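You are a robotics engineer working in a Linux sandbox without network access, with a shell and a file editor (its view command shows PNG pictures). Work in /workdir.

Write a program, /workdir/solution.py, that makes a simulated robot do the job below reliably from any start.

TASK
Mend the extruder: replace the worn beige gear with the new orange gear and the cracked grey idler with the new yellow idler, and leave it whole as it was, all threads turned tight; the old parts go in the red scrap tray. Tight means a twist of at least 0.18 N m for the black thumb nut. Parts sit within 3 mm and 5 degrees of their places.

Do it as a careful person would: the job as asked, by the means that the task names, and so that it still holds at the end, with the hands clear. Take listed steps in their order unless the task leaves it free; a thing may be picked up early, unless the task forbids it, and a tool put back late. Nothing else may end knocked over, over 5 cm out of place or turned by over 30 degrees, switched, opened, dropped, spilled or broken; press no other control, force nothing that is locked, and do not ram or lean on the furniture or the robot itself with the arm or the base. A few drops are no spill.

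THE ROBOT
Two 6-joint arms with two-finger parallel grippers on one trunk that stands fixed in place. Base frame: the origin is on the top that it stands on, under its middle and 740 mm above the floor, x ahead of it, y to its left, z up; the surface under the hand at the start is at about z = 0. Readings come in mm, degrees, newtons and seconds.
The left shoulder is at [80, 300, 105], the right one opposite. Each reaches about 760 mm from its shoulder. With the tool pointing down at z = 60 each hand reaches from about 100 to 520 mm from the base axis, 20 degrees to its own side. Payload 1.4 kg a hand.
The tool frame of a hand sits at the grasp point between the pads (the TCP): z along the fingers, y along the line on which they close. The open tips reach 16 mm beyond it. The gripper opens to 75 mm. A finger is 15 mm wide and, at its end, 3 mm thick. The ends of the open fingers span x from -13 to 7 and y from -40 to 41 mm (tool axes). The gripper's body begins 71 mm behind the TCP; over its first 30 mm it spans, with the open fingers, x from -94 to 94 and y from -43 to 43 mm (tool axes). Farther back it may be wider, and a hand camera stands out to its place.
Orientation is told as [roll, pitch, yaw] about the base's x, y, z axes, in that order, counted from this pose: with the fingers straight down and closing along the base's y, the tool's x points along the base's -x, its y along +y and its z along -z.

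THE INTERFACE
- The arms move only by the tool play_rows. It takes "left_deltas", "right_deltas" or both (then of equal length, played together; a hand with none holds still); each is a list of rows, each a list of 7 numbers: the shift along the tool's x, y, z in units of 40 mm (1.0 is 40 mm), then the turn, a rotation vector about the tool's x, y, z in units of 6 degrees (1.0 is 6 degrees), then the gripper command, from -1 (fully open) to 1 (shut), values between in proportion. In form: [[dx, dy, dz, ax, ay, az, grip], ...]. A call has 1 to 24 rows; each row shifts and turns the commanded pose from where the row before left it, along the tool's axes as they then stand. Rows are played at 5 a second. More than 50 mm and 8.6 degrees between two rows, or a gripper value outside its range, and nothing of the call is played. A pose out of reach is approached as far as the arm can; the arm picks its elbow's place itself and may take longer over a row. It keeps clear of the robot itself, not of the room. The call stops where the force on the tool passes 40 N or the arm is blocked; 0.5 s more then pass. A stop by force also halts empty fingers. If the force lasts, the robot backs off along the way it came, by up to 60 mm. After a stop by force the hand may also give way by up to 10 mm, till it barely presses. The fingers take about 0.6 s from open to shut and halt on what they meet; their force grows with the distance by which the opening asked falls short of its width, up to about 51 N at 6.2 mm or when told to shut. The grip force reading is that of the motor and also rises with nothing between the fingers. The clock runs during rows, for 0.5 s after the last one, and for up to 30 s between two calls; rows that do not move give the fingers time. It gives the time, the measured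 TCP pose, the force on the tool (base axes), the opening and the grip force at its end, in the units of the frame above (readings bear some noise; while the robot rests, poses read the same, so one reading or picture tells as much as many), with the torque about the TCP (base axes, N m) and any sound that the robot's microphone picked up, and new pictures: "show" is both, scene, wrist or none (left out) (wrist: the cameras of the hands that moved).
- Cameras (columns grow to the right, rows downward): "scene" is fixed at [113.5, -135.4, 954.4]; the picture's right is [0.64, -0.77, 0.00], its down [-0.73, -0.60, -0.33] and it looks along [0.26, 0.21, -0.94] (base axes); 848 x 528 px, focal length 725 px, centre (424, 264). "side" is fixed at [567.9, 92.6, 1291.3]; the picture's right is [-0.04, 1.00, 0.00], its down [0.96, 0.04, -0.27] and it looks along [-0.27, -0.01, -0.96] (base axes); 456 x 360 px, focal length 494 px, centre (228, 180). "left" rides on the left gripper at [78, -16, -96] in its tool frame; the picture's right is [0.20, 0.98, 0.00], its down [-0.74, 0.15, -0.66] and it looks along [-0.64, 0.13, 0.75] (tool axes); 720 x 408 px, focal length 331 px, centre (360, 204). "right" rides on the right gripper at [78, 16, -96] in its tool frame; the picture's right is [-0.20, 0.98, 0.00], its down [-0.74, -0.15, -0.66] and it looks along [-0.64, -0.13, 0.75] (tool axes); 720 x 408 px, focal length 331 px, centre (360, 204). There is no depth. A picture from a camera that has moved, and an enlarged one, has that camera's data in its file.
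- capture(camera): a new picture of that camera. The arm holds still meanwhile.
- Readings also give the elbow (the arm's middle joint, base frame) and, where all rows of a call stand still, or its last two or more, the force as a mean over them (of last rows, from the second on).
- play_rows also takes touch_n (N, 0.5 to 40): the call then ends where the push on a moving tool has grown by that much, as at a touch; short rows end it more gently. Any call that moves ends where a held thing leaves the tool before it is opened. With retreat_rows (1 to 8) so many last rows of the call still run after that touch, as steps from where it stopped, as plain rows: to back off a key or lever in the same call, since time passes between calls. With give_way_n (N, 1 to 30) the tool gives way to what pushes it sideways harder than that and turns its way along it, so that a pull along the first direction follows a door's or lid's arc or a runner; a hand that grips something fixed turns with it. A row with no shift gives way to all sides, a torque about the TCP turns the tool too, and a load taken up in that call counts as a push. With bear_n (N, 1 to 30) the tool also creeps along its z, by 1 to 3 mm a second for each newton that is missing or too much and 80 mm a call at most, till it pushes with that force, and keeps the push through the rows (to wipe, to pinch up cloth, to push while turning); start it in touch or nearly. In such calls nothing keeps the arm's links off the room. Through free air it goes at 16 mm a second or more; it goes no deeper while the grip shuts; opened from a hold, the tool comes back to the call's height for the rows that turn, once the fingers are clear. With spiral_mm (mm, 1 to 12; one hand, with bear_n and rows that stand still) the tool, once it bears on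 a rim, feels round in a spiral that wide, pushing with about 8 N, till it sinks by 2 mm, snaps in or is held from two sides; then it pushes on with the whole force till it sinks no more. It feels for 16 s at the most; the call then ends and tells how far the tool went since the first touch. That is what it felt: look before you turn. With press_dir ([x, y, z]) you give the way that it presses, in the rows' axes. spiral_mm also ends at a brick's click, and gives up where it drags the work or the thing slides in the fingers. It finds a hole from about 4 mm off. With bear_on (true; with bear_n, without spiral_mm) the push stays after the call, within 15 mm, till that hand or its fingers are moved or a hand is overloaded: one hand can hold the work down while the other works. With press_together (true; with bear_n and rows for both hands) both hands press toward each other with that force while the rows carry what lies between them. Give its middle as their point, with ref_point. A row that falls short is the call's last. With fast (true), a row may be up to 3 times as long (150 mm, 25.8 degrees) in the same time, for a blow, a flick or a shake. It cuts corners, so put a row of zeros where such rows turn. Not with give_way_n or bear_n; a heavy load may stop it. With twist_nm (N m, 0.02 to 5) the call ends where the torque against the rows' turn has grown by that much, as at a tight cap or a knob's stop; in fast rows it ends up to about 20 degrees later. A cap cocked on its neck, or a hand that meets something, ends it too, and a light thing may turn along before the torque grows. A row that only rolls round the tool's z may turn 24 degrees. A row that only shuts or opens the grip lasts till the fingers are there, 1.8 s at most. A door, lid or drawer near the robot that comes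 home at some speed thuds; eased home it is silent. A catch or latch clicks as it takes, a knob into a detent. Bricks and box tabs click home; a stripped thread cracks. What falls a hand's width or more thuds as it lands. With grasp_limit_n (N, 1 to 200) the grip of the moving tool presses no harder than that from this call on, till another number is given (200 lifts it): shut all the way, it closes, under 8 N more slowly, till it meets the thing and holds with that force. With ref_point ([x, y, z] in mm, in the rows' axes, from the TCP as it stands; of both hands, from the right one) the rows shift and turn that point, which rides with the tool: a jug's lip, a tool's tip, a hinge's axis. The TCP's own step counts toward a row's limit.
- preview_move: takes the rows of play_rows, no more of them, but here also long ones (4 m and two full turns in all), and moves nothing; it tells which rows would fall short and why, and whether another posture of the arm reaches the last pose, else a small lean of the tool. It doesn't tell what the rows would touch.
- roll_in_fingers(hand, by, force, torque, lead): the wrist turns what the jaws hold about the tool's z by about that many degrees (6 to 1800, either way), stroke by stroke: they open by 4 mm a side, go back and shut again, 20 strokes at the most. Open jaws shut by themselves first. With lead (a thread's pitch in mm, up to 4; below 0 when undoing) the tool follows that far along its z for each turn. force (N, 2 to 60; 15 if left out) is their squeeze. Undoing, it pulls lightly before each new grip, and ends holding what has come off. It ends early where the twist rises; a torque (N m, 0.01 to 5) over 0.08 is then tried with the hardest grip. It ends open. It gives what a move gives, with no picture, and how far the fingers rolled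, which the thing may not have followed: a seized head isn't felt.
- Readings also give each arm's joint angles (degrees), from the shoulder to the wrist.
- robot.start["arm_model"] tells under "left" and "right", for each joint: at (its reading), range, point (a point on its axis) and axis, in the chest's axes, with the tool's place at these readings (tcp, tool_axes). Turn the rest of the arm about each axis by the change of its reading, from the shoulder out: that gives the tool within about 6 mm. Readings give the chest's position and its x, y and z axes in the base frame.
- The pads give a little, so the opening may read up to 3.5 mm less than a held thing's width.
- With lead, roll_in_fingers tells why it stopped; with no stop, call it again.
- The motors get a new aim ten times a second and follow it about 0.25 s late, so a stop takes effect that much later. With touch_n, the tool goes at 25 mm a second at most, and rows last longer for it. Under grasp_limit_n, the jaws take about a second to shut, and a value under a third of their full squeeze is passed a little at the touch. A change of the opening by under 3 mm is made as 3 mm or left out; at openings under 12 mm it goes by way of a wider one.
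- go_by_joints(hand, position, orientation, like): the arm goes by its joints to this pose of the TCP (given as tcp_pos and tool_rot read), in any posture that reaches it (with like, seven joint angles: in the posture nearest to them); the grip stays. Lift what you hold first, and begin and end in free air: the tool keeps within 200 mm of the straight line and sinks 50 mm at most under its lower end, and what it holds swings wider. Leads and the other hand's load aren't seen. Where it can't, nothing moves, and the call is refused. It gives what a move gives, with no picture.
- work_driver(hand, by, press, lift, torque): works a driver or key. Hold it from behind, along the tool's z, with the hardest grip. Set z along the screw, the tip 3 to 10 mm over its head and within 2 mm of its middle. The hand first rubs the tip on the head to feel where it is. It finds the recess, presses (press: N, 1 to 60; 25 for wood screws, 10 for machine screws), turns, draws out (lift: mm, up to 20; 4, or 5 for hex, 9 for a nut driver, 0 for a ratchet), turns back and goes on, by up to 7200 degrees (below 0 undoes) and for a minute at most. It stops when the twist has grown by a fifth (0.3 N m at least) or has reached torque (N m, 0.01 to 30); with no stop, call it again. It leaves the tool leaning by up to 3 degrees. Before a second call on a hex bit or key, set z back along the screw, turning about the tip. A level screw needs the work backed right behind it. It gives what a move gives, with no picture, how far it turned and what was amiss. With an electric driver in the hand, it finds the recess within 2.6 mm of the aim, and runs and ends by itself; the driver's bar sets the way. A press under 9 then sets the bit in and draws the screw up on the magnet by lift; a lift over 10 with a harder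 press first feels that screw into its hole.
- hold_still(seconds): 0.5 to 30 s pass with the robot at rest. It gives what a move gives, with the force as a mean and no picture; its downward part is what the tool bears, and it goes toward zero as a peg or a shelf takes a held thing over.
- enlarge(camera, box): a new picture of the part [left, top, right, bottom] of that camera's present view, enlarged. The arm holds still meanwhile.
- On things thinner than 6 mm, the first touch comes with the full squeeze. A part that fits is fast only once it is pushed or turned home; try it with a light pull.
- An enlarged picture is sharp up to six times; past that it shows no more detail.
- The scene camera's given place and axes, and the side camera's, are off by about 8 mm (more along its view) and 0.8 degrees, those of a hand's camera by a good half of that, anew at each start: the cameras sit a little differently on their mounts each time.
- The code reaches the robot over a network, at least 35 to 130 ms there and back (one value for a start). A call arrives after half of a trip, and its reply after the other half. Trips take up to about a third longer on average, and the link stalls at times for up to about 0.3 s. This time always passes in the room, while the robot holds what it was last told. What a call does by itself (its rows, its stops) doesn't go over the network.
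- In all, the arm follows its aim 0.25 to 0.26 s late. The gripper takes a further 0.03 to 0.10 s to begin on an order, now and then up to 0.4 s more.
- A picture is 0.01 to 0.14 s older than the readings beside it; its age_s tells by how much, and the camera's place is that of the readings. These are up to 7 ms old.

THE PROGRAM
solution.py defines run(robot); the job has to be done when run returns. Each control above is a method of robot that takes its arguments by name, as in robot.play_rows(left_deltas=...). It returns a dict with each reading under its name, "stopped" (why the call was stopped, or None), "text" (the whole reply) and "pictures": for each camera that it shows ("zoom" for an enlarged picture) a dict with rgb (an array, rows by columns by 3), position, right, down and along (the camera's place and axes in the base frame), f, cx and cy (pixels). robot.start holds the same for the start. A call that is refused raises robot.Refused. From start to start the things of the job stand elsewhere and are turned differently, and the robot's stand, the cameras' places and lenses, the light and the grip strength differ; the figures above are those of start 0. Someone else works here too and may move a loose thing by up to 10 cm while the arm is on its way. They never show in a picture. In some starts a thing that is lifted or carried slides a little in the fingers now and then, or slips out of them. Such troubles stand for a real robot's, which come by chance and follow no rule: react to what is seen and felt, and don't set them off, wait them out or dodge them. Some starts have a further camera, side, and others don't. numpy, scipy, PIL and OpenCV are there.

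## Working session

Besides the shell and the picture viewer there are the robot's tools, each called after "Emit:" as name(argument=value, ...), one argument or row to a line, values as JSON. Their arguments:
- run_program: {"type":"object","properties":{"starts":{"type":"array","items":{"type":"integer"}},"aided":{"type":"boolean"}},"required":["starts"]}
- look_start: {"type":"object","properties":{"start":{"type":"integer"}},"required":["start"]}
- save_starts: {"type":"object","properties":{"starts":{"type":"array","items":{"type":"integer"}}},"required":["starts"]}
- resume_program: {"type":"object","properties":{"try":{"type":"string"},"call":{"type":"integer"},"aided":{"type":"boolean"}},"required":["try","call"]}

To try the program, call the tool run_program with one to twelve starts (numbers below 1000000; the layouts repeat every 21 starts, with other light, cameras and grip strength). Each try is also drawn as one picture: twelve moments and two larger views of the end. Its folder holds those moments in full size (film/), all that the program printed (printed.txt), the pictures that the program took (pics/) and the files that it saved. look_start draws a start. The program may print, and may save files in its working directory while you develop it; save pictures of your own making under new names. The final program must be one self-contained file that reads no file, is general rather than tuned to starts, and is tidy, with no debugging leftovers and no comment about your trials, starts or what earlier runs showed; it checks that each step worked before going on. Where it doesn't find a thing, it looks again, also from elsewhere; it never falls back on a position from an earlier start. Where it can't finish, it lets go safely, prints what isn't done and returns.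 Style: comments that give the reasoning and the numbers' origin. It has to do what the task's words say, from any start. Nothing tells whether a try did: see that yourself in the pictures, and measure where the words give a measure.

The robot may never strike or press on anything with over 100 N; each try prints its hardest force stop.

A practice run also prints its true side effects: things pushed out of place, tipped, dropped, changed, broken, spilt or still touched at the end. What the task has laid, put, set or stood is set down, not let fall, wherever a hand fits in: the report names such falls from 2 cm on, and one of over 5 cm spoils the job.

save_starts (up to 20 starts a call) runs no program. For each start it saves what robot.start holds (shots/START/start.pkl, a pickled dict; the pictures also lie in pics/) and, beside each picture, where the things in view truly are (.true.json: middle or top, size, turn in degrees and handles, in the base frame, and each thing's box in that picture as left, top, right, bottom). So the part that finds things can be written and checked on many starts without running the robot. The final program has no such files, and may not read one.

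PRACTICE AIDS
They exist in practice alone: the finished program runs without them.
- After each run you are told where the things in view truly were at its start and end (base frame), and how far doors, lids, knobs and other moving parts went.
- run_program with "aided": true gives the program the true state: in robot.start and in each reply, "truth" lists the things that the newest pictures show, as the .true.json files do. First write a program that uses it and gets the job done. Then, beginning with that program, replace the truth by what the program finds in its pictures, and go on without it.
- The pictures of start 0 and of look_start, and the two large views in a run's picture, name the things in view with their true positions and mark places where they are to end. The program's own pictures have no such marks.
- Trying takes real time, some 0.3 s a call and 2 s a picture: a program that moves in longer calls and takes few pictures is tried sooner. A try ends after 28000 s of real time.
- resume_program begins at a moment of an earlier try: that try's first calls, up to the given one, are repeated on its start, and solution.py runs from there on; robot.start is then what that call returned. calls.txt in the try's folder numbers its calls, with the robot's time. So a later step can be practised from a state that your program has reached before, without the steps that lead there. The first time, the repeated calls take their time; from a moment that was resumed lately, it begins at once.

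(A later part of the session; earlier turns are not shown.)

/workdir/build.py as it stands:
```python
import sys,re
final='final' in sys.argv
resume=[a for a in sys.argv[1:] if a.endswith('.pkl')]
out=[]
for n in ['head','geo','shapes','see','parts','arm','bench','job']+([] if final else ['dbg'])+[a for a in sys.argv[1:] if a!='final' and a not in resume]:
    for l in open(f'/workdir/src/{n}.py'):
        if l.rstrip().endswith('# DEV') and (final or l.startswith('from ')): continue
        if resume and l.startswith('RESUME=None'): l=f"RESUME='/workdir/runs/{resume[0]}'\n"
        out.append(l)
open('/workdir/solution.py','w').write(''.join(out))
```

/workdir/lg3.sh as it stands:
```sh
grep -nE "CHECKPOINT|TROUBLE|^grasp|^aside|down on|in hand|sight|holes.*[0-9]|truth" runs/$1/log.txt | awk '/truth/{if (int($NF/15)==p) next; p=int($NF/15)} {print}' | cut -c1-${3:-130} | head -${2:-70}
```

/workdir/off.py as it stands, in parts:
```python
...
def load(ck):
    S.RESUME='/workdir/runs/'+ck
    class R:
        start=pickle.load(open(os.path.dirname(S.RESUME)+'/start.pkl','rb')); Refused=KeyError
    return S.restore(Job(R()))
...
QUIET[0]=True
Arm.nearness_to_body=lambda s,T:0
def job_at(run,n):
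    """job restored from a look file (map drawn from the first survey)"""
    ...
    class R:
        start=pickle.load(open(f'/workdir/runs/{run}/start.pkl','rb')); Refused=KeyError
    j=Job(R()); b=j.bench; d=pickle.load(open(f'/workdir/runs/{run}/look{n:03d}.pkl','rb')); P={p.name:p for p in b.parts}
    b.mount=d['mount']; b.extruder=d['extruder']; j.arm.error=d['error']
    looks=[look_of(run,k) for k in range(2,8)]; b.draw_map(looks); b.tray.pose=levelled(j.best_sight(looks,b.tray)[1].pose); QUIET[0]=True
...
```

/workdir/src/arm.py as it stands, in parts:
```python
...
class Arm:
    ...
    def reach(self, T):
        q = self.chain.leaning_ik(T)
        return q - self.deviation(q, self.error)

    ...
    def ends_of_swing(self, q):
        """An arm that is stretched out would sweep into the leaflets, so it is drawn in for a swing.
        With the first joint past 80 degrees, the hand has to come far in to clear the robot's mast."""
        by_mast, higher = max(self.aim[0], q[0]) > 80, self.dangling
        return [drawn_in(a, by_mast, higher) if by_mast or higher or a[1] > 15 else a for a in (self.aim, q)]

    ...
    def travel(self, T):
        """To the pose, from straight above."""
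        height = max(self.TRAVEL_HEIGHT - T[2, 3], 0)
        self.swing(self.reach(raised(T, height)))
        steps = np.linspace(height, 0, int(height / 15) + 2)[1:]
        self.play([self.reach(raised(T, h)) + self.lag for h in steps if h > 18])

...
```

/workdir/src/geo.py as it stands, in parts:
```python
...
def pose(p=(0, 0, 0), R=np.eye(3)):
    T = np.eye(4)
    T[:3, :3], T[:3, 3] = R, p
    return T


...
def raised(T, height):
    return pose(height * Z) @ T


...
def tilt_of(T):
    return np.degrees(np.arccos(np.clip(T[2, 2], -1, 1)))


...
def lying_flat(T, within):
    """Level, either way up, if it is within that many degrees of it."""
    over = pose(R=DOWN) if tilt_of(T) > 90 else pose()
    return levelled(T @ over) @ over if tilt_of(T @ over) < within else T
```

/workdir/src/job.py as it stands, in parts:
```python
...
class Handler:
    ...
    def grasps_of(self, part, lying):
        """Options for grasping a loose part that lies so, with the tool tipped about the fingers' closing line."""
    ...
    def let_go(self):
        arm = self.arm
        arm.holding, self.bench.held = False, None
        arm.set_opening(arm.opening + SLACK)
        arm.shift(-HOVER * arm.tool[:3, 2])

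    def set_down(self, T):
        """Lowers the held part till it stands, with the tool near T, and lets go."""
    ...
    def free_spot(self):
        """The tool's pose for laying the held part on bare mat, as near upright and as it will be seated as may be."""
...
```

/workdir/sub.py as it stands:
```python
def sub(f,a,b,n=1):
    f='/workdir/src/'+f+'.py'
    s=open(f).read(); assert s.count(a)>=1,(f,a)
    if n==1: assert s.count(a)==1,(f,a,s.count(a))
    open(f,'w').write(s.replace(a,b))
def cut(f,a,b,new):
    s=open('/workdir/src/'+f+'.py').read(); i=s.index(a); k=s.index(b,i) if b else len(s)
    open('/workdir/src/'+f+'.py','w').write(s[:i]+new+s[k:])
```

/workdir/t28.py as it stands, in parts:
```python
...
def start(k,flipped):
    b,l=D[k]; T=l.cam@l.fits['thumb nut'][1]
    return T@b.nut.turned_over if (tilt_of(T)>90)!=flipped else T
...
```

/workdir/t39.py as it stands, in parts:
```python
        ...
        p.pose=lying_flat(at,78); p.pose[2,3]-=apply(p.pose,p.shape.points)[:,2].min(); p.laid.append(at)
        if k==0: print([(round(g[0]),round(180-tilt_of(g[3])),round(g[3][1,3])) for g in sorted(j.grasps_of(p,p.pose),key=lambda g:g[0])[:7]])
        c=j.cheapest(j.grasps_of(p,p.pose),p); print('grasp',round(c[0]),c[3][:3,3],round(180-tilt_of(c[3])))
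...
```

```bash
cd /workdir && python3 - <<'EOF'
from sub import sub
sub('arm','''        """Asks the robot about the swing (10 rows), the way down to a pose and the room round it.
        Gives a cost, or inf where the arm would meet the body."""
        trials = [(np.inf, shift) for shift in ((150 - T[2, 3]) * Z, -25 * T[:3, 2], -3 * Z)]
''','''        """Asks the robot about the swing (11 rows), the way down to a pose and the room round it.
        Gives a cost, or inf where the arm would meet the body or have to change its posture on the way down."""
        top = (self.travel_height - T[2, 3]) * Z
        trials = [(np.inf, shift) for shift in (top, top / 2, -25 * T[:3, 2], -3 * Z)]
''')
sub('arm','''        aims = [*np.linspace(*self.ends_of_swing(ends[0]), 10), *ends]
''','''        if np.abs(np.diff(ends[:4], axis=0)).max() > 50:
            return np.inf
        swing = np.linspace(*self.ends_of_swing(ends[0]), 10)
        aims = [*swing, (swing[-1] + ends[0]) / 2, *ends]
''')
sub('arm',"int(met[1]) - 11","int(met[1]) - 12")
sub('arm','''    @property
    def dangling(self):
        """A long part that is held by its end may hang 70 mm lower than any other."""
        return self.holding and self.overhang > 80
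''','''    @property
    def dangling(self):
        return self.holding and self.overhang > 80

    @property
    def travel_height(self):
        """A held part then passes 25 mm over the stud. A long one that is held by its end may hang 70 mm lower."""
        return 155 + 70 * self.dangling
''')
sub('arm','''    TRAVEL_HEIGHT = 155.0   # a held part then passes 25 mm over the extruder's stud
''','')
sub('arm',"self.TRAVEL_HEIGHT + 70 * self.dangling - self.tool","self.travel_height - self.tool")
sub('arm',"self.TRAVEL_HEIGHT - T","self.travel_height - T")
sub('job','''            T = self.free_spot()
            arm.travel(raised(T, max(arm.TRAVEL_HEIGHT - T[2, 3], 125)))
''','''            T = self.free_spot()
            bench.held.laid.append(T @ bench.in_hand)
            arm.travel(raised(T, max(arm.travel_height - T[2, 3], 125)))
''')
sub('job','''        bench.held.laid.append(T @ bench.in_hand)
        self.set_down(T)''','''        self.set_down(T)''')
sub('bench',"# the poses in which it has been laid aside","# the poses that have been chosen for laying it aside")
sub('job','''        arm, bench, part = self.arm, self.bench, self.bench.held
        arm.travel(raised(T, 8))
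''','''        arm, bench, part = self.arm, self.bench, self.bench.held
        self.failed.append(T)   # until the part is down
        arm.travel(raised(T, 8))
''')
sub('job','''tilt_of(T @ bench.in_hand) > 5
        self.let_go()''','''tilt_of(T @ bench.in_hand) > 7
        self.failed.clear()
        self.let_go()''')
EOF
python3 build.py 062_start84/ck435.pkl
```

```text
(no output)
```

Emit:
resume_program(
  try="062_start84",
  call=435,
  aided=true,
)

```text
start 84: the program ran to its end; ended at 1114 s after 235 calls; force stops 0; side effects: none; picture: runs/063_start84/film.png
truly, at the start (base frame, mm): orange gear middle [329.0, 250.0, 24.0], turned 66.0 degrees; yellow idler middle [376.0, 65.0, 6.0], turned 178.0 degrees; extruder cover middle [280.0, 70.0, 84.0], turned -90.0 degrees; black thumb nut middle [280.0, 80.0, 94.0], turned -90.0 degrees; worn beige gear middle [280.0, 80.0, 67.0], turned -90.0 degrees; cracked grey idler middle [280.0, 105.0, 73.0], turned -90.0 degrees; red scrap tray top [295.0, -78.0, 4.0], turned -90.0 degrees; stepper driver middle [340.0, -228.0, 18.0], turned -90.0 degrees; fan bridge middle [425.0, -380.0, 23.0], turned -90.0 degrees; bridge rest middle [425.0, -380.0, 6.0], turned -90.0 degrees; stepper driver middle [290.0, -228.0, 18.0], turned -90.0 degrees; spares board middle [291.0, 244.0, 11.0], turned -95.0 degrees; stepper driver middle [340.0, -176.0, 18.0], turned -90.0 degrees; driver holder middle [290.0, -202.0, 6.0], turned -90.0 degrees; stepper driver middle [290.0, -176.0, 18.0], turned -90.0 degrees; controller leaflet middle [579.0, -380.0, 133.0], turned -90.0 degrees
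truly, at the end (base frame, mm): orange gear middle [280.0, 80.0, 67.0], turned 27.0 degrees; yellow idler middle [280.0, 105.0, 73.0], turned -90.0 degrees; extruder cover middle [280.0, 70.0, 84.0], turned -90.0 degrees; black thumb nut middle [280.0, 80.0, 95.0], turned -134.0 degrees; worn beige gear middle [257.0, -84.0, 16.0], turned -85.0 degrees; cracked grey idler middle [319.0, -69.0, 10.0], turned -90.0 degrees; red scrap tray top [295.0, -78.0, 4.0], turned -90.0 degrees; stepper driver middle [340.0, -228.0, 18.0], turned -90.0 degrees; fan bridge middle [425.0, -380.0, 23.0], turned -90.0 degrees; bridge rest middle [425.0, -380.0, 6.0], turned -90.0 degrees; stepper driver middle [290.0, -228.0, 18.0], turned -90.0 degrees; stepper driver middle [340.0, -176.0, 18.0], turned -90.0 degrees; driver holder middle [290.0, -202.0, 6.0], turned -90.0 degrees; stepper driver middle [290.0, -176.0, 18.0], turned -90.0 degrees; controller leaflet middle [579.0, -380.0, 133.0], turned -90.0 degrees; steel thumb nut middle [235.0, -228.0, 13.0], turned -90.0 degrees
truly, parts that move: motor pinion turns from 0 (shut) to 360 (open) degrees: 0 at the start, 0 to 0 on the way, 0 at the end
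Done.
```

```bash
cd /workdir && sh lg3.sh 063_start84 30; grep -c preview runs/063_start84/log.txt; grep -c preview_move runs/063_start84/calls.txt; python3 - <<'EOF'
from sub import sub
sub('job','''        part.pose, part.tumbled = lying_flat(arm.tool @ bench.in_hand, 40), tilt_of(T @ bench.in_hand) > 7
''','''        part.pose = lying_flat(arm.tool @ bench.in_hand, 40)
        # An idler's or the cover's two faces are so alike that, once it has fallen, each look checks them anew.
        part.tumbled = tilt_of(T @ bench.in_hand) > 7 or part.tumbled and not part.is_round
''')
EOF
python3 build.py; cat t23.py
```

```text
1:  truth extruder cover [132.0, 87.0, 212.0] 48.00 162
3:aside cover 45.65 [198.76 100.31  38.86] -99.91 tilt 75.00 tool 68.51 2069
4:  truth extruder cover [33.0, 106.0, 228.0] 21.00 141
6:  truth extruder cover [194.0, 101.0, 177.0] 168.00 76
16:  truth extruder cover [201.0, 103.0, 49.0] 171.00 74
26:CHECKPOINT call 447 t 721.40 stack ['new gear', 'new idler'] held None real 125.19
52:down on cover 0.21 [179.3  103.38  52.  ] [ 72.02 100.4 ]
76:down on cover 0.19 [168.15 104.36  65.23] [-89.98  79.04]
93:sight cover 0.96 [160.72 108.26  -4.17] [-100.83    5.48]
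117:down on cover 0.62 [161.19 108.88   2.38] [-100.7     2.08]
122:  holes True [0.03]
123:down on, closer 0.85 [161.19 108.99   2.49] 3.17
125:grasp cover 12.00 [24.  30.  17.5] lean 0.00 tool 0.00
137:  holes True [-0. -0.]
142:  truth extruder cover [150.0, 119.0, 15.0] 169.00 2
154:  holes True [-0.   -0.01]
155:  in hand cover 0.69 [ 22.66 -29.88  17.61] [ 0.45 -0.37 90.39]
156:CHECKPOINT call 509 t 815.60 stack ['new gear', 'new idler'] held cover real 214.59
157:  truth extruder cover [282.0, 67.0, 215.0] -92.00 15
159:  truth extruder cover [279.0, 70.0, 138.0] -90.00 1
170:  holes True [-0.   -0.02]
171:  in hand cover 0.78 [ 22.67 -30.21  17.73] [ 0.21 -0.24 90.2 ]
191:  holes True [-0.   -0.01]
192:  in hand cover 0.80 [ 22.67 -30.18  17.66] [ 0.1  -0.07 90.1 ]
220:CHECKPOINT call 530 t 850.80 stack ['new gear', 'new idler', 'cover'] held None real 265.32
230:down on thumb nut 0.89 [170.38  40.98   0.91] [0.71 2.35]
231:grasp thumb nut 0.49 [ 0.  0. 19.] lean 0.00 tool 0.00
255:  in hand thumb nut 0.93 [-1.11  0.07 20.39] [ 0.37 -0.75 -0.  ]
256:CHECKPOINT call 555 t 884.40 stack ['new gear', 'new idler', 'cover'] held thumb nut real 292.54
268:  in hand thumb nut 0.94 [-0.77 -0.02 20.07] [0.65 0.21 0.  ]
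2
43
from off import *
import collections
def near(s,T):
    try: [s.reach(pose(shift)@T) for shift in ((150-T[2,3])*Z,-25*T[:3,2],-3*Z)]
    except Trouble: return np.inf
    return 0
Arm.nearness_to_body=near
runs=[f'041_start{s}' for s in (40,41,42,44,45,46,47,48,49,50,51)]+[f'035_start{s}' for s in (33,34,37,39)]+[f'036_start{s}' for s in (22,31,32,35)]+['027_start15','027_start17']
rng=np.random.default_rng(int(sys.argv[1])); tot=collections.Counter()
for run in runs[int(sys.argv[1])::2]:
    for f in sorted(glob.glob(f'/workdir/runs/{run}/look*.pkl'))[10:]:
        d=pickle.load(open(f,'rb'))
        if not d['stack'] and not d['held']: break
    j=job_at(run,int(f[-7:-4])); b=j.bench; a=j.arm; a.holding=False
    j.look_from=lambda T:None; b.look=lambda *k:True
    for p in b.whole:
        home=p.pose
        if home is None: b.stack.append(p); continue
        for k in range(6):
            for _ in range(200):
                T=pose(rotvec(rng.uniform(0,360)*Z)@X*rng.uniform(30,100))@levelled(home)@spin(rng.uniform(-30,30)); T[2,3]=0
                P=apply(T,p.shape.points[::5]); free=(b.from_map(b.room,P)>0)|((b.from_map(b.off_mat,P)>0)&(b.from_map(b.leaflets,P)>5))
                if free.all() and np.linalg.norm(P[:,:2],axis=1).min()>62 and np.linalg.norm((P-a.chain.base)[:,:2],axis=1).min()>75 and all(o.shape.distance(apply(inv(o.pose),P)).min()>2 for o in b.parts if o is not p and o.pose is not None): break
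            else: continue
            p.pose=T; tot['n']+=1; why=None
            if not j.look_down_on(apply(T,p.shape.middle),0): why='no look'
            else:
                c=j.cheapest(j.grasps_of(p),p)
                if c is None: why='no grasp'
                elif j.seat_for(p,inv(c[3]),c[4]) is None:
                    b.held,b.in_hand,a.opening,p.pose=p,inv(c[3]),c[4],None; tot['detour']+=1
                    try: j.free_spot()
                    except Trouble: why='no spot'
                    b.held=None
            if why: tot[why]+=1; print(run,p.name,why,T[:2,3].round(),'leaflet',b.from_map(b.leaflets,T[:3,3]).round(),flush=True)
        p.pose=None; b.stack.append(p)
print(tot)
```

```bash
cd /workdir && python3 - <<'EOF'
s=open('off.py').read()
s=s.replace("Arm.nearness_to_body=lambda s,T:0\n","Counted.preview_move=lambda s,**k:dict(text='')\n")
s=s.replace("""        start=pickle.load(open(f'/workdir/runs/{run}/start.pkl','rb')); Refused=KeyError
""","""        start=pickle.load(open(f'/workdir/runs/{run}/start.pkl','rb')); Refused=KeyError
        def preview_move(s,**k): return dict(text='')
""")
open('off.py','w').write(s)
s=open('t23.py').read()
a=s.index('def near'); b=s.index('runs=[')
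s=s[:a]+'''_n=Arm.nearness_to_body
def near(s,T):
    c=_n(s,T); tot['asked']+=1
    if c>0:
        tot['rejected']+=1
        try: [s.reach(pose(shift)@T) for shift in ((150-T[2,3])*Z,-25*T[:3,2],-3*Z)]; tot['newly']+=1; print('   newly',T[:3,3].round(),round(tilt_of(T)))
        except Trouble: pass
    return c
Arm.nearness_to_body=near
'''+s[b:].replace('j.grasps_of(p)','j.grasps_of(p,p.pose)')
open('t23.py','w').write(s)
EOF
(timeout 560 python3 t23.py 0 > v/a0.txt 2>&1 &  timeout 560 python3 t23.py 1 > v/a1.txt 2>&1; wait); tail -n 15 v/a0.txt v/a1.txt | cut -c1-200
```

```text
==> v/a0.txt <==
Counter({'asked': 890, 'n': 264, 'detour': 8})

==> v/a1.txt <==
036_start22 new idler no grasp [452. 103.] leaflet 43.0
Counter({'asked': 826, 'n': 240, 'detour': 15, 'no grasp': 1})
```

```bash
cd /workdir; python3 build.py; df -h /workdir | tail -1
```

```text
/dev/vda        252G   21G   61G  26% /
```

Emit:
run_program(
  starts=[95,96,97,98,99,109,110,111,112,113,114,115],
)

```text
start 95: the program ran to its end; ended at 806 s after 499 calls; force stops 0; side effects: none; picture: runs/064_start95/film.png
truly, at the start (base frame, mm): orange gear middle [184.0, 184.0, 12.0], turned 14.0 degrees; yellow idler middle [365.0, 323.0, 11.0], turned 44.0 degrees; extruder cover middle [280.0, 120.0, 84.0], turned -90.0 degrees; black thumb nut middle [280.0, 130.0, 94.0], turned -90.0 degrees; worn beige gear middle [280.0, 130.0, 67.0], turned -90.0 degrees; cracked grey idler middle [280.0, 155.0, 73.0], turned -90.0 degrees; red scrap tray top [295.0, -28.0, 4.0], turned -90.0 degrees; fan bridge middle [425.0, -330.0, 23.0], turned -90.0 degrees; bridge rest middle [425.0, -330.0, 6.0], turned -90.0 degrees; stepper driver middle [340.0, -178.0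, 18.0], turned -90.0 degrees; controller leaflet middle [579.0, -330.0, 133.0], turned -90.0 degrees; spares board middle [256.0, 317.0, 11.0], turned -87.0 degrees; stepper driver middle [290.0, -178.0, 18.0], turned -90.0 degrees; stepper driver middle [340.0, -126.0, 18.0], turned -90.0 degrees; driver holder middle [290.0, -152.0, 6.0], turned -90.0 degrees; extruder leaflet middle [603.0, 218.0, 133.0], turned -87.0 degrees
truly, at the end (base frame, mm): orange gear middle [280.0, 130.0, 67.0], turned 15.0 degrees; yellow idler middle [280.0, 155.0, 73.0], turned -90.0 degrees; extruder cover middle [280.0, 120.0, 84.0], turned -90.0 degrees; black thumb nut middle [280.0, 130.0, 95.0], turned -122.0 degrees; worn beige gear middle [255.0, -20.0, 16.0], turned -5.0 degrees; cracked grey idler middle [319.0, -30.0, 10.0], turned -90.0 degrees; red scrap tray top [295.0, -28.0, 4.0], turned -90.0 degrees; fan bridge middle [425.0, -330.0, 23.0], turned -90.0 degrees; bridge rest middle [425.0, -330.0, 6.0], turned -90.0 degrees; stepper driver middle [340.0, -178.0, 18.0], turned -90.0 degrees; controller leaflet middle [579.0, -330.0, 133.0], turned -90.0 degrees; stepper driver middle [290.0, -178.0, 18.0], turned -90.0 degrees; stepper driver middle [340.0, -126.0, 18.0], turned -90.0 degrees; driver holder middle [290.0, -152.0, 6.0], turned -90.0 degrees; motor pinion middle [280.0, 95.0, 60.0], turned to 0.2 degrees (shut 0.0, open 360.0); stepper driver middle [290.0, -126.0, 18.0], turned -90.0 degrees
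truly, parts that move: motor pinion turns from 0 (shut) to 360 (open) degrees: 0 at the start, 0 to 0.2 on the way, 0.2 at the end
Done.

start 96: the program ran to its end; ended at 849 s after 513 calls; force stops 0; side effects: none; picture: runs/064_start96/film.png
truly, at the start (base frame, mm): orange gear middle [311.0, 130.0, 12.0], turned 160.0 degrees; yellow idler middle [259.0, 324.0, 10.0], turned 63.0 degrees; extruder cover middle [230.0, 70.0, 84.0], turned -90.0 degrees; black thumb nut middle [230.0, 80.0, 94.0], turned -90.0 degrees; worn beige gear middle [230.0, 80.0, 67.0], turned -90.0 degrees; cracked grey idler middle [230.0, 105.0, 73.0], turned -90.0 degrees; red scrap tray top [245.0, -78.0, 4.0], turned -90.0 degrees; fan bridge middle [375.0, -380.0, 23.0], turned -90.0 degrees; bridge rest middle [375.0, -380.0, 6.0], turned -90.0 degrees; controller leaflet middle [529.0, -380.0, 133.0], turned -90.0 degrees; stepper driver middle [290.0, -228.0, 18.0], turned -90.0 degrees; stepper driver middle [290.0, -176.0, 18.0], turned -90.0 degrees; stepper driver middle [240.0, -228.0, 18.0], turned -90.0 degrees; spares board middle [230.0, 275.0, 11.0], turned -117.0 degrees; driver holder middle [240.0, -202.0, 6.0], turned -90.0 degrees; stepper driver middle [240.0, -176.0, 18.0], turned -90.0 degrees
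truly, at the end (base frame, mm): orange gear middle [230.0, 80.0, 67.0], turned 122.0 degrees; yellow idler middle [230.0, 105.0, 73.0], turned -90.0 degrees; extruder cover middle [230.0, 70.0, 84.0], turned -90.0 degrees; black thumb nut middle [230.0, 80.0, 95.0], turned -135.0 degrees; worn beige gear middle [204.0, -90.0, 16.0], turned 175.0 degrees; cracked grey idler middle [271.0, -71.0, 10.0], turned -91.0 degrees; red scrap tray top [245.0, -78.0, 4.0], turned -90.0 degrees; fan bridge middle [375.0, -380.0, 23.0], turned -90.0 degrees; bridge rest middle [375.0, -380.0, 6.0], turned -90.0 degrees; controller leaflet middle [529.0, -380.0, 133.0], turned -90.0 degrees; stepper driver middle [290.0, -228.0, 18.0], turned -90.0 degrees; stepper driver middle [290.0, -176.0, 18.0], turned -90.0 degrees; stepper driver middle [240.0, -228.0, 18.0], turned -90.0 degrees; driver holder middle [240.0, -202.0, 6.0], turned -90.0 degrees; stepper driver middle [240.0, -176.0, 18.0], turned -90.0 degrees; motor pinion middle [230.0, 45.0, 60.0], turned to 0.0 degrees (shut 0.0, open 360.0)
truly, parts that move: motor pinion turns from 0 (shut) to 360 (open) degrees: 0 at the start, 0 to 0 on the way, 0 at the end
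Done.

start 97: the program ran to its end; ended at 854 s after 509 calls; force stops 0; side effects: none; picture: runs/064_start97/film.png
truly, at the start (base frame, mm): orange gear middle [349.0, 72.0, 16.0], turned 167.0 degrees; yellow idler middle [229.0, 372.0, 6.0], turned 73.0 degrees; extruder cover middle [280.0, 120.0, 84.0], turned -90.0 degrees; black thumb nut middle [280.0, 130.0, 94.0], turned -90.0 degrees; worn beige gear middle [280.0, 130.0, 67.0], turned -90.0 degrees; cracked grey idler middle [280.0, 155.0, 73.0], turned -90.0 degrees; red scrap tray top [295.0, -28.0, 4.0], turned -90.0 degrees; fan bridge middle [425.0, -330.0, 23.0], turned -90.0 degrees; bridge rest middle [425.0, -330.0, 6.0], turned -90.0 degrees; spares board middle [295.0, 280.0, 11.0], turned -90.0 degrees; stepper driver middle [340.0, -178.0, 18.0], turned -90.0 degrees; controller leaflet middle [579.0, -330.0, 133.0], turned -90.0 degrees; stepper driver middle [290.0, -178.0, 18.0], turned -90.0 degrees; stepper driver middle [340.0, -126.0, 18.0], turned -90.0 degrees; driver holder middle [290.0, -152.0, 6.0], turned -90.0 degrees; stepper driver middle [290.0, -126.0, 18.0], turned -90.0 degrees
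truly, at the end (base frame, mm): orange gear middle [280.0, 130.0, 67.0], turned 120.0 degrees; yellow idler middle [280.0, 155.0, 73.0], turned -90.0 degrees; extruder cover middle [280.0, 120.0, 84.0], turned -89.0 degrees; black thumb nut middle [280.0, 130.0, 94.0], turned -137.0 degrees; worn beige gear middle [256.0, -29.0, 16.0], turned -95.0 degrees; cracked grey idler middle [320.0, -34.0, 10.0], turned -91.0 degrees; red scrap tray top [295.0, -28.0, 4.0], turned -90.0 degrees; fan bridge middle [425.0, -330.0, 23.0], turned -90.0 degrees; bridge rest middle [425.0, -330.0, 6.0], turned -90.0 degrees; stepper driver middle [340.0, -178.0, 18.0], turned -90.0 degrees; controller leaflet middle [579.0, -330.0, 133.0], turned -90.0 degrees; stepper driver middle [290.0, -178.0, 18.0], turned -90.0 degrees; stepper driver middle [340.0, -126.0, 18.0], turned -90.0 degrees; motor pinion middle [280.0, 95.0, 60.0], turned to 0.3 degrees (shut 0.0, open 360.0); driver holder middle [290.0, -152.0, 6.0], turned -90.0 degrees; stepper driver middle [290.0, -126.0, 18.0], turned -90.0 degrees
truly, parts that move: motor pinion turns from 0 (shut) to 360 (open) degrees: 0 at the start, 0 to 0.3 on the way, 0.3 at the end
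Done.

start 98: the program ran to its end; ended at 835 s after 522 calls; force stops 0; side effects: none; picture: runs/064_start98/film.png
truly, at the start (base frame, mm): orange gear middle [162.0, 228.0, 12.0], turned 31.0 degrees; yellow idler middle [330.0, 397.0, 6.0], turned -84.0 degrees; extruder cover middle [280.0, 120.0, 84.0], turned -90.0 degrees; black thumb nut middle [280.0, 130.0, 94.0], turned -90.0 degrees; worn beige gear middle [280.0, 130.0, 67.0], turned -90.0 degrees; cracked grey idler middle [280.0, 155.0, 73.0], turned -90.0 degrees; red scrap tray top [295.0, -28.0, 4.0], turned -90.0 degrees; fan bridge middle [425.0, -330.0, 23.0], turned -90.0 degrees; bridge rest middle [425.0, -330.0, 6.0], turned -90.0 degrees; spares board middle [295.0, 280.0, 11.0], turned -90.0 degrees; stepper driver middle [340.0, -178.0, 18.0], turned -90.0 degrees; controller leaflet middle [579.0, -330.0, 133.0], turned -90.0 degrees; stepper driver middle [290.0, -178.0, 18.0], turned -90.0 degrees; stepper driver middle [340.0, -126.0, 18.0], turned -90.0 degrees; driver holder middle [290.0, -152.0, 6.0], turned -90.0 degrees; extruder leaflet middle [578.0, 157.0, 133.0], turned -91.0 degrees
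truly, at the end (base frame, mm): orange gear middle [280.0, 130.0, 67.0], turned -91.0 degrees; yellow idler middle [280.0, 155.0, 73.0], turned -90.0 degrees; extruder cover middle [280.0, 120.0, 84.0], turned -90.0 degrees; black thumb nut middle [280.0, 130.0, 95.0], turned -124.0 degrees; worn beige gear middle [245.0, -27.0, 16.0], turned 5.0 degrees; cracked grey idler middle [317.0, -30.0, 10.0], turned -90.0 degrees; red scrap tray top [295.0, -28.0, 4.0], turned -90.0 degrees; fan bridge middle [425.0, -330.0, 23.0], turned -90.0 degrees; bridge rest middle [425.0, -330.0, 6.0], turned -90.0 degrees; stepper driver middle [340.0, -178.0, 18.0], turned -90.0 degrees; controller leaflet middle [579.0, -330.0, 133.0], turned -90.0 degrees; stepper driver middle [290.0, -178.0, 18.0], turned -90.0 degrees; stepper driver middle [340.0, -126.0, 18.0], turned -90.0 degrees; driver holder middle [290.0, -152.0, 6.0], turned -90.0 degrees; motor pinion middle [280.0, 95.0, 60.0], turned to 0.3 degrees (shut 0.0, open 360.0); stepper driver middle [290.0, -126.0, 18.0], turned -90.0 degrees
truly, parts that move: motor pinion turns from 0 (shut) to 360 (open) degrees: 0 at the start, 0 to 0.3 on the way, 0.3 at the end
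Done.

start 99: the program ran to its end; ended at 897 s after 539 calls; force stops 0; side effects: none; picture: runs/064_start99/film.png
truly, at the start (base frame, mm): orange gear middle [140.0, 513.0, 21.0], turned 155.0 degrees; yellow idler middle [375.0, 331.0, 6.0], turned -174.0 degrees; extruder cover middle [280.0, 320.0, 84.0], turned -90.0 degrees; black thumb nut middle [280.0, 330.0, 94.0], turned -90.0 degrees; worn beige gear middle [280.0, 330.0, 67.0], turned -90.0 degrees; cracked grey idler middle [280.0, 355.0, 73.0], turned -90.0 degrees; red scrap tray top [295.0, 172.0, 4.0], turned -90.0 degrees; black terminal plug middle [354.0, -308.0, 18.0], turned -90.0 degrees; motor pinion middle [280.0, 295.0, 60.0], turned to 0.0 degrees (shut 0.0, open 360.0); green terminal plug middle [312.0, -282.0, 18.0], turned -90.0 degrees; orange terminal plug middle [312.0, -334.0, 18.0], turned -90.0 degrees; plug holder middle [290.0, -308.0, 8.0], turned -90.0 degrees; grey relay middle [268.0, -282.0, 23.0], turned -90.0 degrees; memory stick middle [268.0, -334.0, 28.0], turned -90.0 degrees; red scrap tray middle [295.0, 172.0, 12.0], turned -90.0 degrees; fan bridge middle [425.0, -130.0, 23.0], turned -90.0 degrees
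truly, at the end (base frame, mm): orange gear middle [280.0, 330.0, 67.0], turned -26.0 degrees; yellow idler middle [280.0, 355.0, 73.0], turned -90.0 degrees; extruder cover middle [280.0, 320.0, 84.0], turned -90.0 degrees; black thumb nut middle [280.0, 330.0, 95.0], turned -168.0 degrees; worn beige gear middle [254.0, 170.0, 16.0], turned 5.0 degrees; cracked grey idler middle [317.0, 177.0, 10.0], turned -89.0 degrees; red scrap tray top [295.0, 171.0, 4.0], turned -89.0 degrees; black terminal plug middle [354.0, -308.0, 18.0], turned -90.0 degrees; green terminal plug middle [312.0, -282.0, 18.0], turned -90.0 degrees; orange terminal plug middle [312.0, -334.0, 18.0], turned -90.0 degrees; plug holder middle [290.0, -308.0, 8.0], turned -90.0 degrees; grey relay middle [268.0, -282.0, 23.0], turned -90.0 degrees; memory stick middle [268.0, -334.0, 28.0], turned -90.0 degrees; fan bridge middle [425.0, -130.0, 23.0], turned -90.0 degrees; motor pinion middle [280.0, 295.0, 60.0], turned to -0.1 degrees (shut 0.0, open 360.0); bridge rest middle [425.0, -130.0, 6.0], turned -90.0 degrees
truly, parts that move: motor pinion turns from 0 (shut) to 360 (open) degrees: 0 at the start, -0.1 to 0 on the way, -0.1 at the end
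Trouble: it slipped out of the fingers
Done.

start 109: the program ran to its end; ended at 850 s after 505 calls; force stops 0; side effects: none; picture: runs/064_start109/film.png
truly, at the start (base frame, mm): orange gear middle [363.0, 561.0, 16.0], turned 147.0 degrees; yellow idler middle [182.0, 473.0, 6.0], turned 32.0 degrees; extruder cover middle [280.0, 320.0, 84.0], turned -90.0 degrees; black thumb nut middle [280.0, 330.0, 94.0], turned -90.0 degrees; worn beige gear middle [280.0, 330.0, 67.0], turned -90.0 degrees; cracked grey idler middle [280.0, 355.0, 73.0], turned -90.0 degrees; red scrap tray top [295.0, 172.0, 4.0], turned -90.0 degrees; black terminal plug middle [354.0, -308.0, 18.0], turned -90.0 degrees; motor pinion middle [280.0, 295.0, 60.0], turned to 0.0 degrees (shut 0.0, open 360.0); green terminal plug middle [312.0, -282.0, 18.0], turned -90.0 degrees; orange terminal plug middle [312.0, -334.0, 18.0], turned -90.0 degrees; plug holder middle [290.0, -308.0, 8.0], turned -90.0 degrees; grey relay middle [268.0, -282.0, 23.0], turned -90.0 degrees; memory stick middle [268.0, -334.0, 28.0], turned -90.0 degrees; red scrap tray middle [295.0, 172.0, 12.0], turned -90.0 degrees; fan bridge middle [425.0, -130.0, 23.0], turned -90.0 degrees
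truly, at the end (base frame, mm): orange gear middle [280.0, 330.0, 67.0], turned -37.0 degrees; yellow idler middle [280.0, 355.0, 73.0], turned -90.0 degrees; extruder cover middle [280.0, 320.0, 84.0], turned -90.0 degrees; black thumb nut middle [280.0, 330.0, 95.0], turned -168.0 degrees; worn beige gear middle [246.0, 181.0, 16.0], turned -5.0 degrees; cracked grey idler middle [317.0, 173.0, 10.0], turned -90.0 degrees; red scrap tray top [295.0, 172.0, 4.0], turned -90.0 degrees; black terminal plug middle [354.0, -308.0, 18.0], turned -90.0 degrees; green terminal plug middle [312.0, -282.0, 18.0], turned -90.0 degrees; plug holder middle [290.0, -308.0, 8.0], turned -90.0 degrees; grey relay middle [268.0, -282.0, 23.0], turned -90.0 degrees; motor pinion middle [280.0, 295.0, 60.0], turned to 0.0 degrees (shut 0.0, open 360.0); fan bridge middle [425.0, -130.0, 23.0], turned -90.0 degrees; bridge rest middle [425.0, -130.0, 6.0], turned -90.0 degrees; controller leaflet middle [579.0, -130.0, 133.0], turned -90.0 degrees; spares board middle [358.0, 488.0, 11.0], turned -80.0 degrees
truly, parts that move: motor pinion turns from 0 (shut) to 360 (open) degrees: 0 at the start, 0 to 0 on the way, 0 at the end
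Done.

start 110: the program ran to its end; ended at 874 s after 523 calls; force stops 0; side effects: none; picture: runs/064_start110/film.png
truly, at the start (base frame, mm): orange gear middle [237.0, 359.0, 21.0], turned 38.0 degrees; yellow idler middle [199.0, 130.0, 6.0], turned 175.0 degrees; extruder cover middle [280.0, 120.0, 84.0], turned -90.0 degrees; black thumb nut middle [280.0, 130.0, 94.0], turned -90.0 degrees; worn beige gear middle [280.0, 130.0, 67.0], turned -90.0 degrees; cracked grey idler middle [280.0, 155.0, 73.0], turned -90.0 degrees; red scrap tray top [295.0, -28.0, 4.0], turned -90.0 degrees; fan bridge middle [425.0, -330.0, 23.0], turned -90.0 degrees; bridge rest middle [425.0, -330.0, 6.0], turned -90.0 degrees; spares board middle [304.0, 317.0, 11.0], turned -102.0 degrees; stepper driver middle [340.0, -178.0, 18.0], turned -90.0 degrees; controller leaflet middle [579.0, -330.0, 133.0], turned -90.0 degrees; stepper driver middle [290.0, -178.0, 18.0], turned -90.0 degrees; stepper driver middle [340.0, -126.0, 18.0], turned -90.0 degrees; driver holder middle [290.0, -152.0, 6.0], turned -90.0 degrees; stepper driver middle [290.0, -126.0, 18.0], turned -90.0 degrees
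truly, at the end (base frame, mm): orange gear middle [280.0, 130.0, 67.0], turned -122.0 degrees; yellow idler middle [280.0, 155.0, 73.0], turned -90.0 degrees; extruder cover middle [280.0, 120.0, 84.0], turned -90.0 degrees; black thumb nut middle [280.0, 130.0, 95.0], turned -113.0 degrees; worn beige gear middle [246.0, -19.0, 16.0], turned -5.0 degrees; cracked grey idler middle [320.0, -36.0, 10.0], turned -90.0 degrees; red scrap tray top [295.0, -28.0, 4.0], turned -90.0 degrees; fan bridge middle [425.0, -330.0, 23.0], turned -90.0 degrees; bridge rest middle [425.0, -330.0, 6.0], turned -90.0 degrees; stepper driver middle [340.0, -178.0, 18.0], turned -90.0 degrees; controller leaflet middle [579.0, -330.0, 133.0], turned -90.0 degrees; stepper driver middle [290.0, -178.0, 18.0], turned -90.0 degrees; stepper driver middle [340.0, -126.0, 18.0], turned -90.0 degrees; driver holder middle [290.0, -152.0, 6.0], turned -90.0 degrees; motor pinion middle [280.0, 95.0, 60.0], turned to 0.0 degrees (shut 0.0, open 360.0); stepper driver middle [290.0, -126.0, 18.0], turned -90.0 degrees
truly, parts that move: motor pinion turns from 0 (shut) to 360 (open) degrees: 0 at the start, 0 to 0 on the way, 0 at the end
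Done.

start 111: the program ran to its end; ended at 902 s after 514 calls; force stops 0; side effects: none; picture: runs/064_start111/film.png
truly, at the start (base frame, mm): orange gear middle [181.0, 498.0, 19.0], turned -18.0 degrees; yellow idler middle [419.0, 384.0, 6.0], turned 80.0 degrees; extruder cover middle [280.0, 320.0, 84.0], turned -90.0 degrees; black thumb nut middle [280.0, 330.0, 94.0], turned -90.0 degrees; worn beige gear middle [280.0, 330.0, 67.0], turned -90.0 degrees; cracked grey idler middle [280.0, 355.0, 73.0], turned -90.0 degrees; red scrap tray top [295.0, 172.0, 4.0], turned -90.0 degrees; black terminal plug middle [354.0, -308.0, 18.0], turned -90.0 degrees; green terminal plug middle [312.0, -282.0, 18.0], turned -90.0 degrees; orange terminal plug middle [312.0, -334.0, 18.0], turned -90.0 degrees; plug holder middle [290.0, -308.0, 8.0], turned -90.0 degrees; grey relay middle [268.0, -282.0, 23.0], turned -90.0 degrees; memory stick middle [268.0, -334.0, 28.0], turned -90.0 degrees; red scrap tray middle [295.0, 172.0, 12.0], turned -90.0 degrees; fan bridge middle [425.0, -130.0, 23.0], turned -90.0 degrees; bridge rest middle [425.0, -130.0, 6.0], turned -90.0 degrees
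truly, at the end (base frame, mm): orange gear middle [280.0, 330.0, 67.0], turned 163.0 degrees; yellow idler middle [280.0, 355.0, 73.0], turned -90.0 degrees; extruder cover middle [280.0, 320.0, 84.0], turned -90.0 degrees; black thumb nut middle [280.0, 330.0, 95.0], turned -170.0 degrees; worn beige gear middle [246.0, 178.0, 16.0], turned -5.0 degrees; cracked grey idler middle [316.0, 179.0, 10.0], turned -90.0 degrees; red scrap tray top [295.0, 172.0, 4.0], turned -90.0 degrees; black terminal plug middle [354.0, -308.0, 18.0], turned -90.0 degrees; green terminal plug middle [312.0, -282.0, 18.0], turned -90.0 degrees; plug holder middle [290.0, -308.0, 8.0], turned -90.0 degrees; grey relay middle [268.0, -282.0, 23.0], turned -90.0 degrees; motor pinion middle [280.0, 295.0, 60.0], turned to 0.1 degrees (shut 0.0, open 360.0); fan bridge middle [425.0, -130.0, 23.0], turned -90.0 degrees; bridge rest middle [425.0, -130.0, 6.0], turned -90.0 degrees; controller leaflet middle [579.0, -130.0, 133.0], turned -90.0 degrees; spares board middle [283.0, 509.0, 11.0], turned -90.0 degrees
truly, parts that move: motor pinion turns from 0 (shut) to 360 (open) degrees: 0 at the start, 0 to 0.1 on the way, 0.1 at the end
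Done.

start 112: the program ran to its end; ended at 935 s after 553 calls; force stops 0; side effects: none; picture: runs/064_start112/film.png
truly, at the start (base frame, mm): orange gear middle [280.0, 347.0, 18.0], turned 144.0 degrees; yellow idler middle [430.0, 313.0, 6.0], turned -9.0 degrees; extruder cover middle [280.0, 120.0, 84.0], turned -90.0 degrees; black thumb nut middle [280.0, 130.0, 94.0], turned -90.0 degrees; worn beige gear middle [280.0, 130.0, 67.0], turned -90.0 degrees; cracked grey idler middle [280.0, 155.0, 73.0], turned -90.0 degrees; red scrap tray top [295.0, -28.0, 4.0], turned -90.0 degrees; fan bridge middle [425.0, -330.0, 23.0], turned -90.0 degrees; bridge rest middle [425.0, -330.0, 6.0], turned -90.0 degrees; stepper driver middle [340.0, -178.0, 18.0], turned -90.0 degrees; spares board middle [263.0, 291.0, 11.0], turned -121.0 degrees; controller leaflet middle [579.0, -330.0, 133.0], turned -90.0 degrees; stepper driver middle [290.0, -178.0, 18.0], turned -90.0 degrees; stepper driver middle [340.0, -126.0, 18.0], turned -90.0 degrees; driver holder middle [290.0, -152.0, 6.0], turned -90.0 degrees; stepper driver middle [290.0, -126.0, 18.0], turned -90.0 degrees
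truly, at the end (base frame, mm): orange gear middle [280.0, 130.0, 67.0], turned 47.0 degrees; yellow idler middle [280.0, 155.0, 73.0], turned -90.0 degrees; extruder cover middle [280.0, 120.0, 84.0], turned -90.0 degrees; black thumb nut middle [280.0, 130.0, 95.0], turned -113.0 degrees; worn beige gear middle [255.0, -38.0, 16.0], turned -94.0 degrees; cracked grey idler middle [318.0, -23.0, 10.0], turned -91.0 degrees; red scrap tray top [295.0, -28.0, 4.0], turned -90.0 degrees; fan bridge middle [425.0, -330.0, 23.0], turned -90.0 degrees; bridge rest middle [425.0, -330.0, 6.0], turned -90.0 degrees; stepper driver middle [340.0, -178.0, 18.0], turned -90.0 degrees; controller leaflet middle [579.0, -330.0, 133.0], turned -90.0 degrees; stepper driver middle [290.0, -178.0, 18.0], turned -90.0 degrees; stepper driver middle [340.0, -126.0, 18.0], turned -90.0 degrees; driver holder middle [290.0, -152.0, 6.0], turned -90.0 degrees; motor pinion middle [280.0, 95.0, 60.0], turned to 0.0 degrees (shut 0.0, open 360.0); stepper driver middle [290.0, -126.0, 18.0], turned -90.0 degrees
truly, parts that move: motor pinion turns from 0 (shut) to 360 (open) degrees: 0 at the start, 0 to 0 on the way, 0 at the end
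Trouble: the new idler is not where it was
Done.

start 113: the program ran to its end; ended at 852 s after 522 calls; force stops 0; side effects: none; picture: runs/064_start113/film.png
truly, at the start (base frame, mm): orange gear middle [252.0, 313.0, 17.0], turned 34.0 degrees; yellow idler middle [177.0, 200.0, 16.0], turned -65.0 degrees; extruder cover middle [230.0, 70.0, 84.0], turned -90.0 degrees; black thumb nut middle [230.0, 80.0, 94.0], turned -90.0 degrees; worn beige gear middle [230.0, 80.0, 67.0], turned -90.0 degrees; cracked grey idler middle [230.0, 105.0, 73.0], turned -90.0 degrees; red scrap tray top [245.0, -78.0, 4.0], turned -90.0 degrees; fan bridge middle [375.0, -380.0, 23.0], turned -90.0 degrees; bridge rest middle [375.0, -380.0, 6.0], turned -90.0 degrees; controller leaflet middle [529.0, -380.0, 133.0], turned -90.0 degrees; stepper driver middle [290.0, -228.0, 18.0], turned -90.0 degrees; stepper driver middle [290.0, -176.0, 18.0], turned -90.0 degrees; extruder leaflet middle [529.0, 145.0, 133.0], turned -86.0 degrees; stepper driver middle [240.0, -228.0, 18.0], turned -90.0 degrees; spares board middle [225.0, 236.0, 11.0], turned -78.0 degrees; driver holder middle [240.0, -202.0, 6.0], turned -90.0 degrees
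truly, at the end (base frame, mm): orange gear middle [230.0, 80.0, 67.0], turned -58.0 degrees; yellow idler middle [230.0, 105.0, 73.0], turned -90.0 degrees; extruder cover middle [230.0, 70.0, 84.0], turned -90.0 degrees; black thumb nut middle [230.0, 80.0, 95.0], turned -133.0 degrees; worn beige gear middle [203.0, -80.0, 16.0], turned -95.0 degrees; cracked grey idler middle [277.0, -79.0, 10.0], turned -90.0 degrees; red scrap tray top [245.0, -78.0, 4.0], turned -90.0 degrees; fan bridge middle [375.0, -380.0, 23.0], turned -90.0 degrees; bridge rest middle [375.0, -380.0, 6.0], turned -90.0 degrees; controller leaflet middle [529.0, -380.0, 133.0], turned -90.0 degrees; stepper driver middle [290.0, -228.0, 18.0], turned -90.0 degrees; stepper driver middle [290.0, -176.0, 18.0], turned -90.0 degrees; stepper driver middle [240.0, -228.0, 18.0], turned -90.0 degrees; driver holder middle [240.0, -202.0, 6.0], turned -90.0 degrees; motor pinion middle [230.0, 45.0, 60.0], turned to 0.0 degrees (shut 0.0, open 360.0); stepper driver middle [240.0, -176.0, 18.0], turned -90.0 degrees
truly, parts that move: motor pinion turns from 0 (shut) to 360 (open) degrees: 0 at the start, 0 to 0 on the way, 0 at the end
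Done.

start 114: the program ran to its end; ended at 881 s after 535 calls; force stops 0; side effects: none; picture: runs/064_start114/film.png
truly, at the start (base frame, mm): orange gear middle [323.0, 378.0, 12.0], turned 75.0 degrees; yellow idler middle [128.0, 164.0, 6.0], turned -61.0 degrees; extruder cover middle [280.0, 120.0, 84.0], turned -90.0 degrees; black thumb nut middle [280.0, 130.0, 94.0], turned -90.0 degrees; worn beige gear middle [280.0, 130.0, 67.0], turned -90.0 degrees; cracked grey idler middle [280.0, 155.0, 73.0], turned -90.0 degrees; red scrap tray top [295.0, -28.0, 4.0], turned -90.0 degrees; fan bridge middle [425.0, -330.0, 23.0], turned -90.0 degrees; bridge rest middle [425.0, -330.0, 6.0], turned -90.0 degrees; spares board middle [295.0, 280.0, 11.0], turned -90.0 degrees; stepper driver middle [340.0, -178.0, 18.0], turned -90.0 degrees; controller leaflet middle [579.0, -330.0, 133.0], turned -90.0 degrees; stepper driver middle [290.0, -178.0, 18.0], turned -90.0 degrees; extruder leaflet middle [592.0, 246.0, 133.0], turned -97.0 degrees; stepper driver middle [340.0, -126.0, 18.0], turned -90.0 degrees; driver holder middle [290.0, -152.0, 6.0], turned -90.0 degrees
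truly, at the end (base frame, mm): orange gear middle [280.0, 130.0, 67.0], turned 58.0 degrees; yellow idler middle [280.0, 155.0, 73.0], turned -90.0 degrees; extruder cover middle [280.0, 120.0, 84.0], turned -90.0 degrees; black thumb nut middle [280.0, 130.0, 95.0], turned -90.0 degrees; worn beige gear middle [254.0, -37.0, 16.0], turned -95.0 degrees; cracked grey idler middle [318.0, -20.0, 10.0], turned -91.0 degrees; red scrap tray top [295.0, -28.0, 4.0], turned -90.0 degrees; fan bridge middle [425.0, -330.0, 23.0], turned -90.0 degrees; bridge rest middle [425.0, -330.0, 6.0], turned -90.0 degrees; stepper driver middle [340.0, -178.0, 18.0], turned -90.0 degrees; controller leaflet middle [579.0, -330.0, 133.0], turned -90.0 degrees; stepper driver middle [290.0, -178.0, 18.0], turned -90.0 degrees; stepper driver middle [340.0, -126.0, 18.0], turned -90.0 degrees; driver holder middle [290.0, -152.0, 6.0], turned -90.0 degrees; stepper driver middle [290.0, -126.0, 18.0], turned -90.0 degrees; steel thumb nut middle [235.0, -178.0, 13.0], turned -90.0 degrees
truly, parts that move: motor pinion turns from 0 (shut) to 360 (open) degrees: 0 at the start, 0 to 0 on the way, -0 at the end
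Done.

start 115: the program ran to its end; ended at 852 s after 520 calls; force stops 0; side effects: none; picture: runs/064_start115/film.png
truly, at the start (base frame, mm): orange gear middle [148.0, 130.0, 12.0], turned -5.0 degrees; yellow idler middle [420.0, 172.0, 6.0], turned 68.0 degrees; extruder cover middle [280.0, 120.0, 84.0], turned -90.0 degrees; black thumb nut middle [280.0, 130.0, 94.0], turned -90.0 degrees; worn beige gear middle [280.0, 130.0, 67.0], turned -90.0 degrees; cracked grey idler middle [280.0, 155.0, 73.0], turned -90.0 degrees; red scrap tray top [295.0, -28.0, 4.0], turned -90.0 degrees; fan bridge middle [425.0, -330.0, 23.0], turned -90.0 degrees; bridge rest middle [425.0, -330.0, 6.0], turned -90.0 degrees; stepper driver middle [340.0, -178.0, 18.0], turned -90.0 degrees; controller leaflet middle [579.0, -330.0, 133.0], turned -90.0 degrees; stepper driver middle [290.0, -178.0, 18.0], turned -90.0 degrees; stepper driver middle [340.0, -126.0, 18.0], turned -90.0 degrees; extruder leaflet middle [596.0, 214.0, 133.0], turned -85.0 degrees; spares board middle [226.0, 247.0, 11.0], turned -63.0 degrees; driver holder middle [290.0, -152.0, 6.0], turned -90.0 degrees
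truly, at the end (base frame, mm): orange gear middle [280.0, 130.0, 67.0], turned -48.0 degrees; yellow idler middle [280.0, 155.0, 73.0], turned -90.0 degrees; extruder cover middle [280.0, 120.0, 84.0], turned -90.0 degrees; black thumb nut middle [280.0, 130.0, 94.0], turned -157.0 degrees; worn beige gear middle [254.0, -39.0, 16.0], turned -95.0 degrees; cracked grey idler middle [319.0, -22.0, 10.0], turned -90.0 degrees; red scrap tray top [295.0, -28.0, 4.0], turned -90.0 degrees; fan bridge middle [425.0, -330.0, 23.0], turned -90.0 degrees; bridge rest middle [425.0, -330.0, 6.0], turned -90.0 degrees; stepper driver middle [340.0, -178.0, 18.0], turned -90.0 degrees; controller leaflet middle [579.0, -330.0, 133.0], turned -90.0 degrees; stepper driver middle [290.0, -178.0, 18.0], turned -90.0 degrees; stepper driver middle [340.0, -126.0, 18.0], turned -90.0 degrees; motor pinion middle [280.0, 95.0, 60.0], turned to 0.0 degrees (shut 0.0, open 360.0); driver holder middle [290.0, -152.0, 6.0], turned -90.0 degrees; stepper driver middle [290.0, -126.0, 18.0], turned -90.0 degrees
truly, parts that move: motor pinion turns from 0 (shut) to 360 (open) degrees: 0 at the start, 0 to 0 on the way, 0 at the end
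Done.
```

```bash
cd /workdir && cp -r src old/v11_src 2>/dev/null; python3 build.py final && wc -l solution.py && awk 'length>120 {print FILENAME": "FNR": "length}' solution.py; grep -nE 'say\(|QUIET|DEV|pickle|open\(|truth' solution.py; python3 -c "import solution; print('ok')"; python3 -m pyflakes solution.py 2>/dev/null
```

```text
1904 solution.py
ok
```

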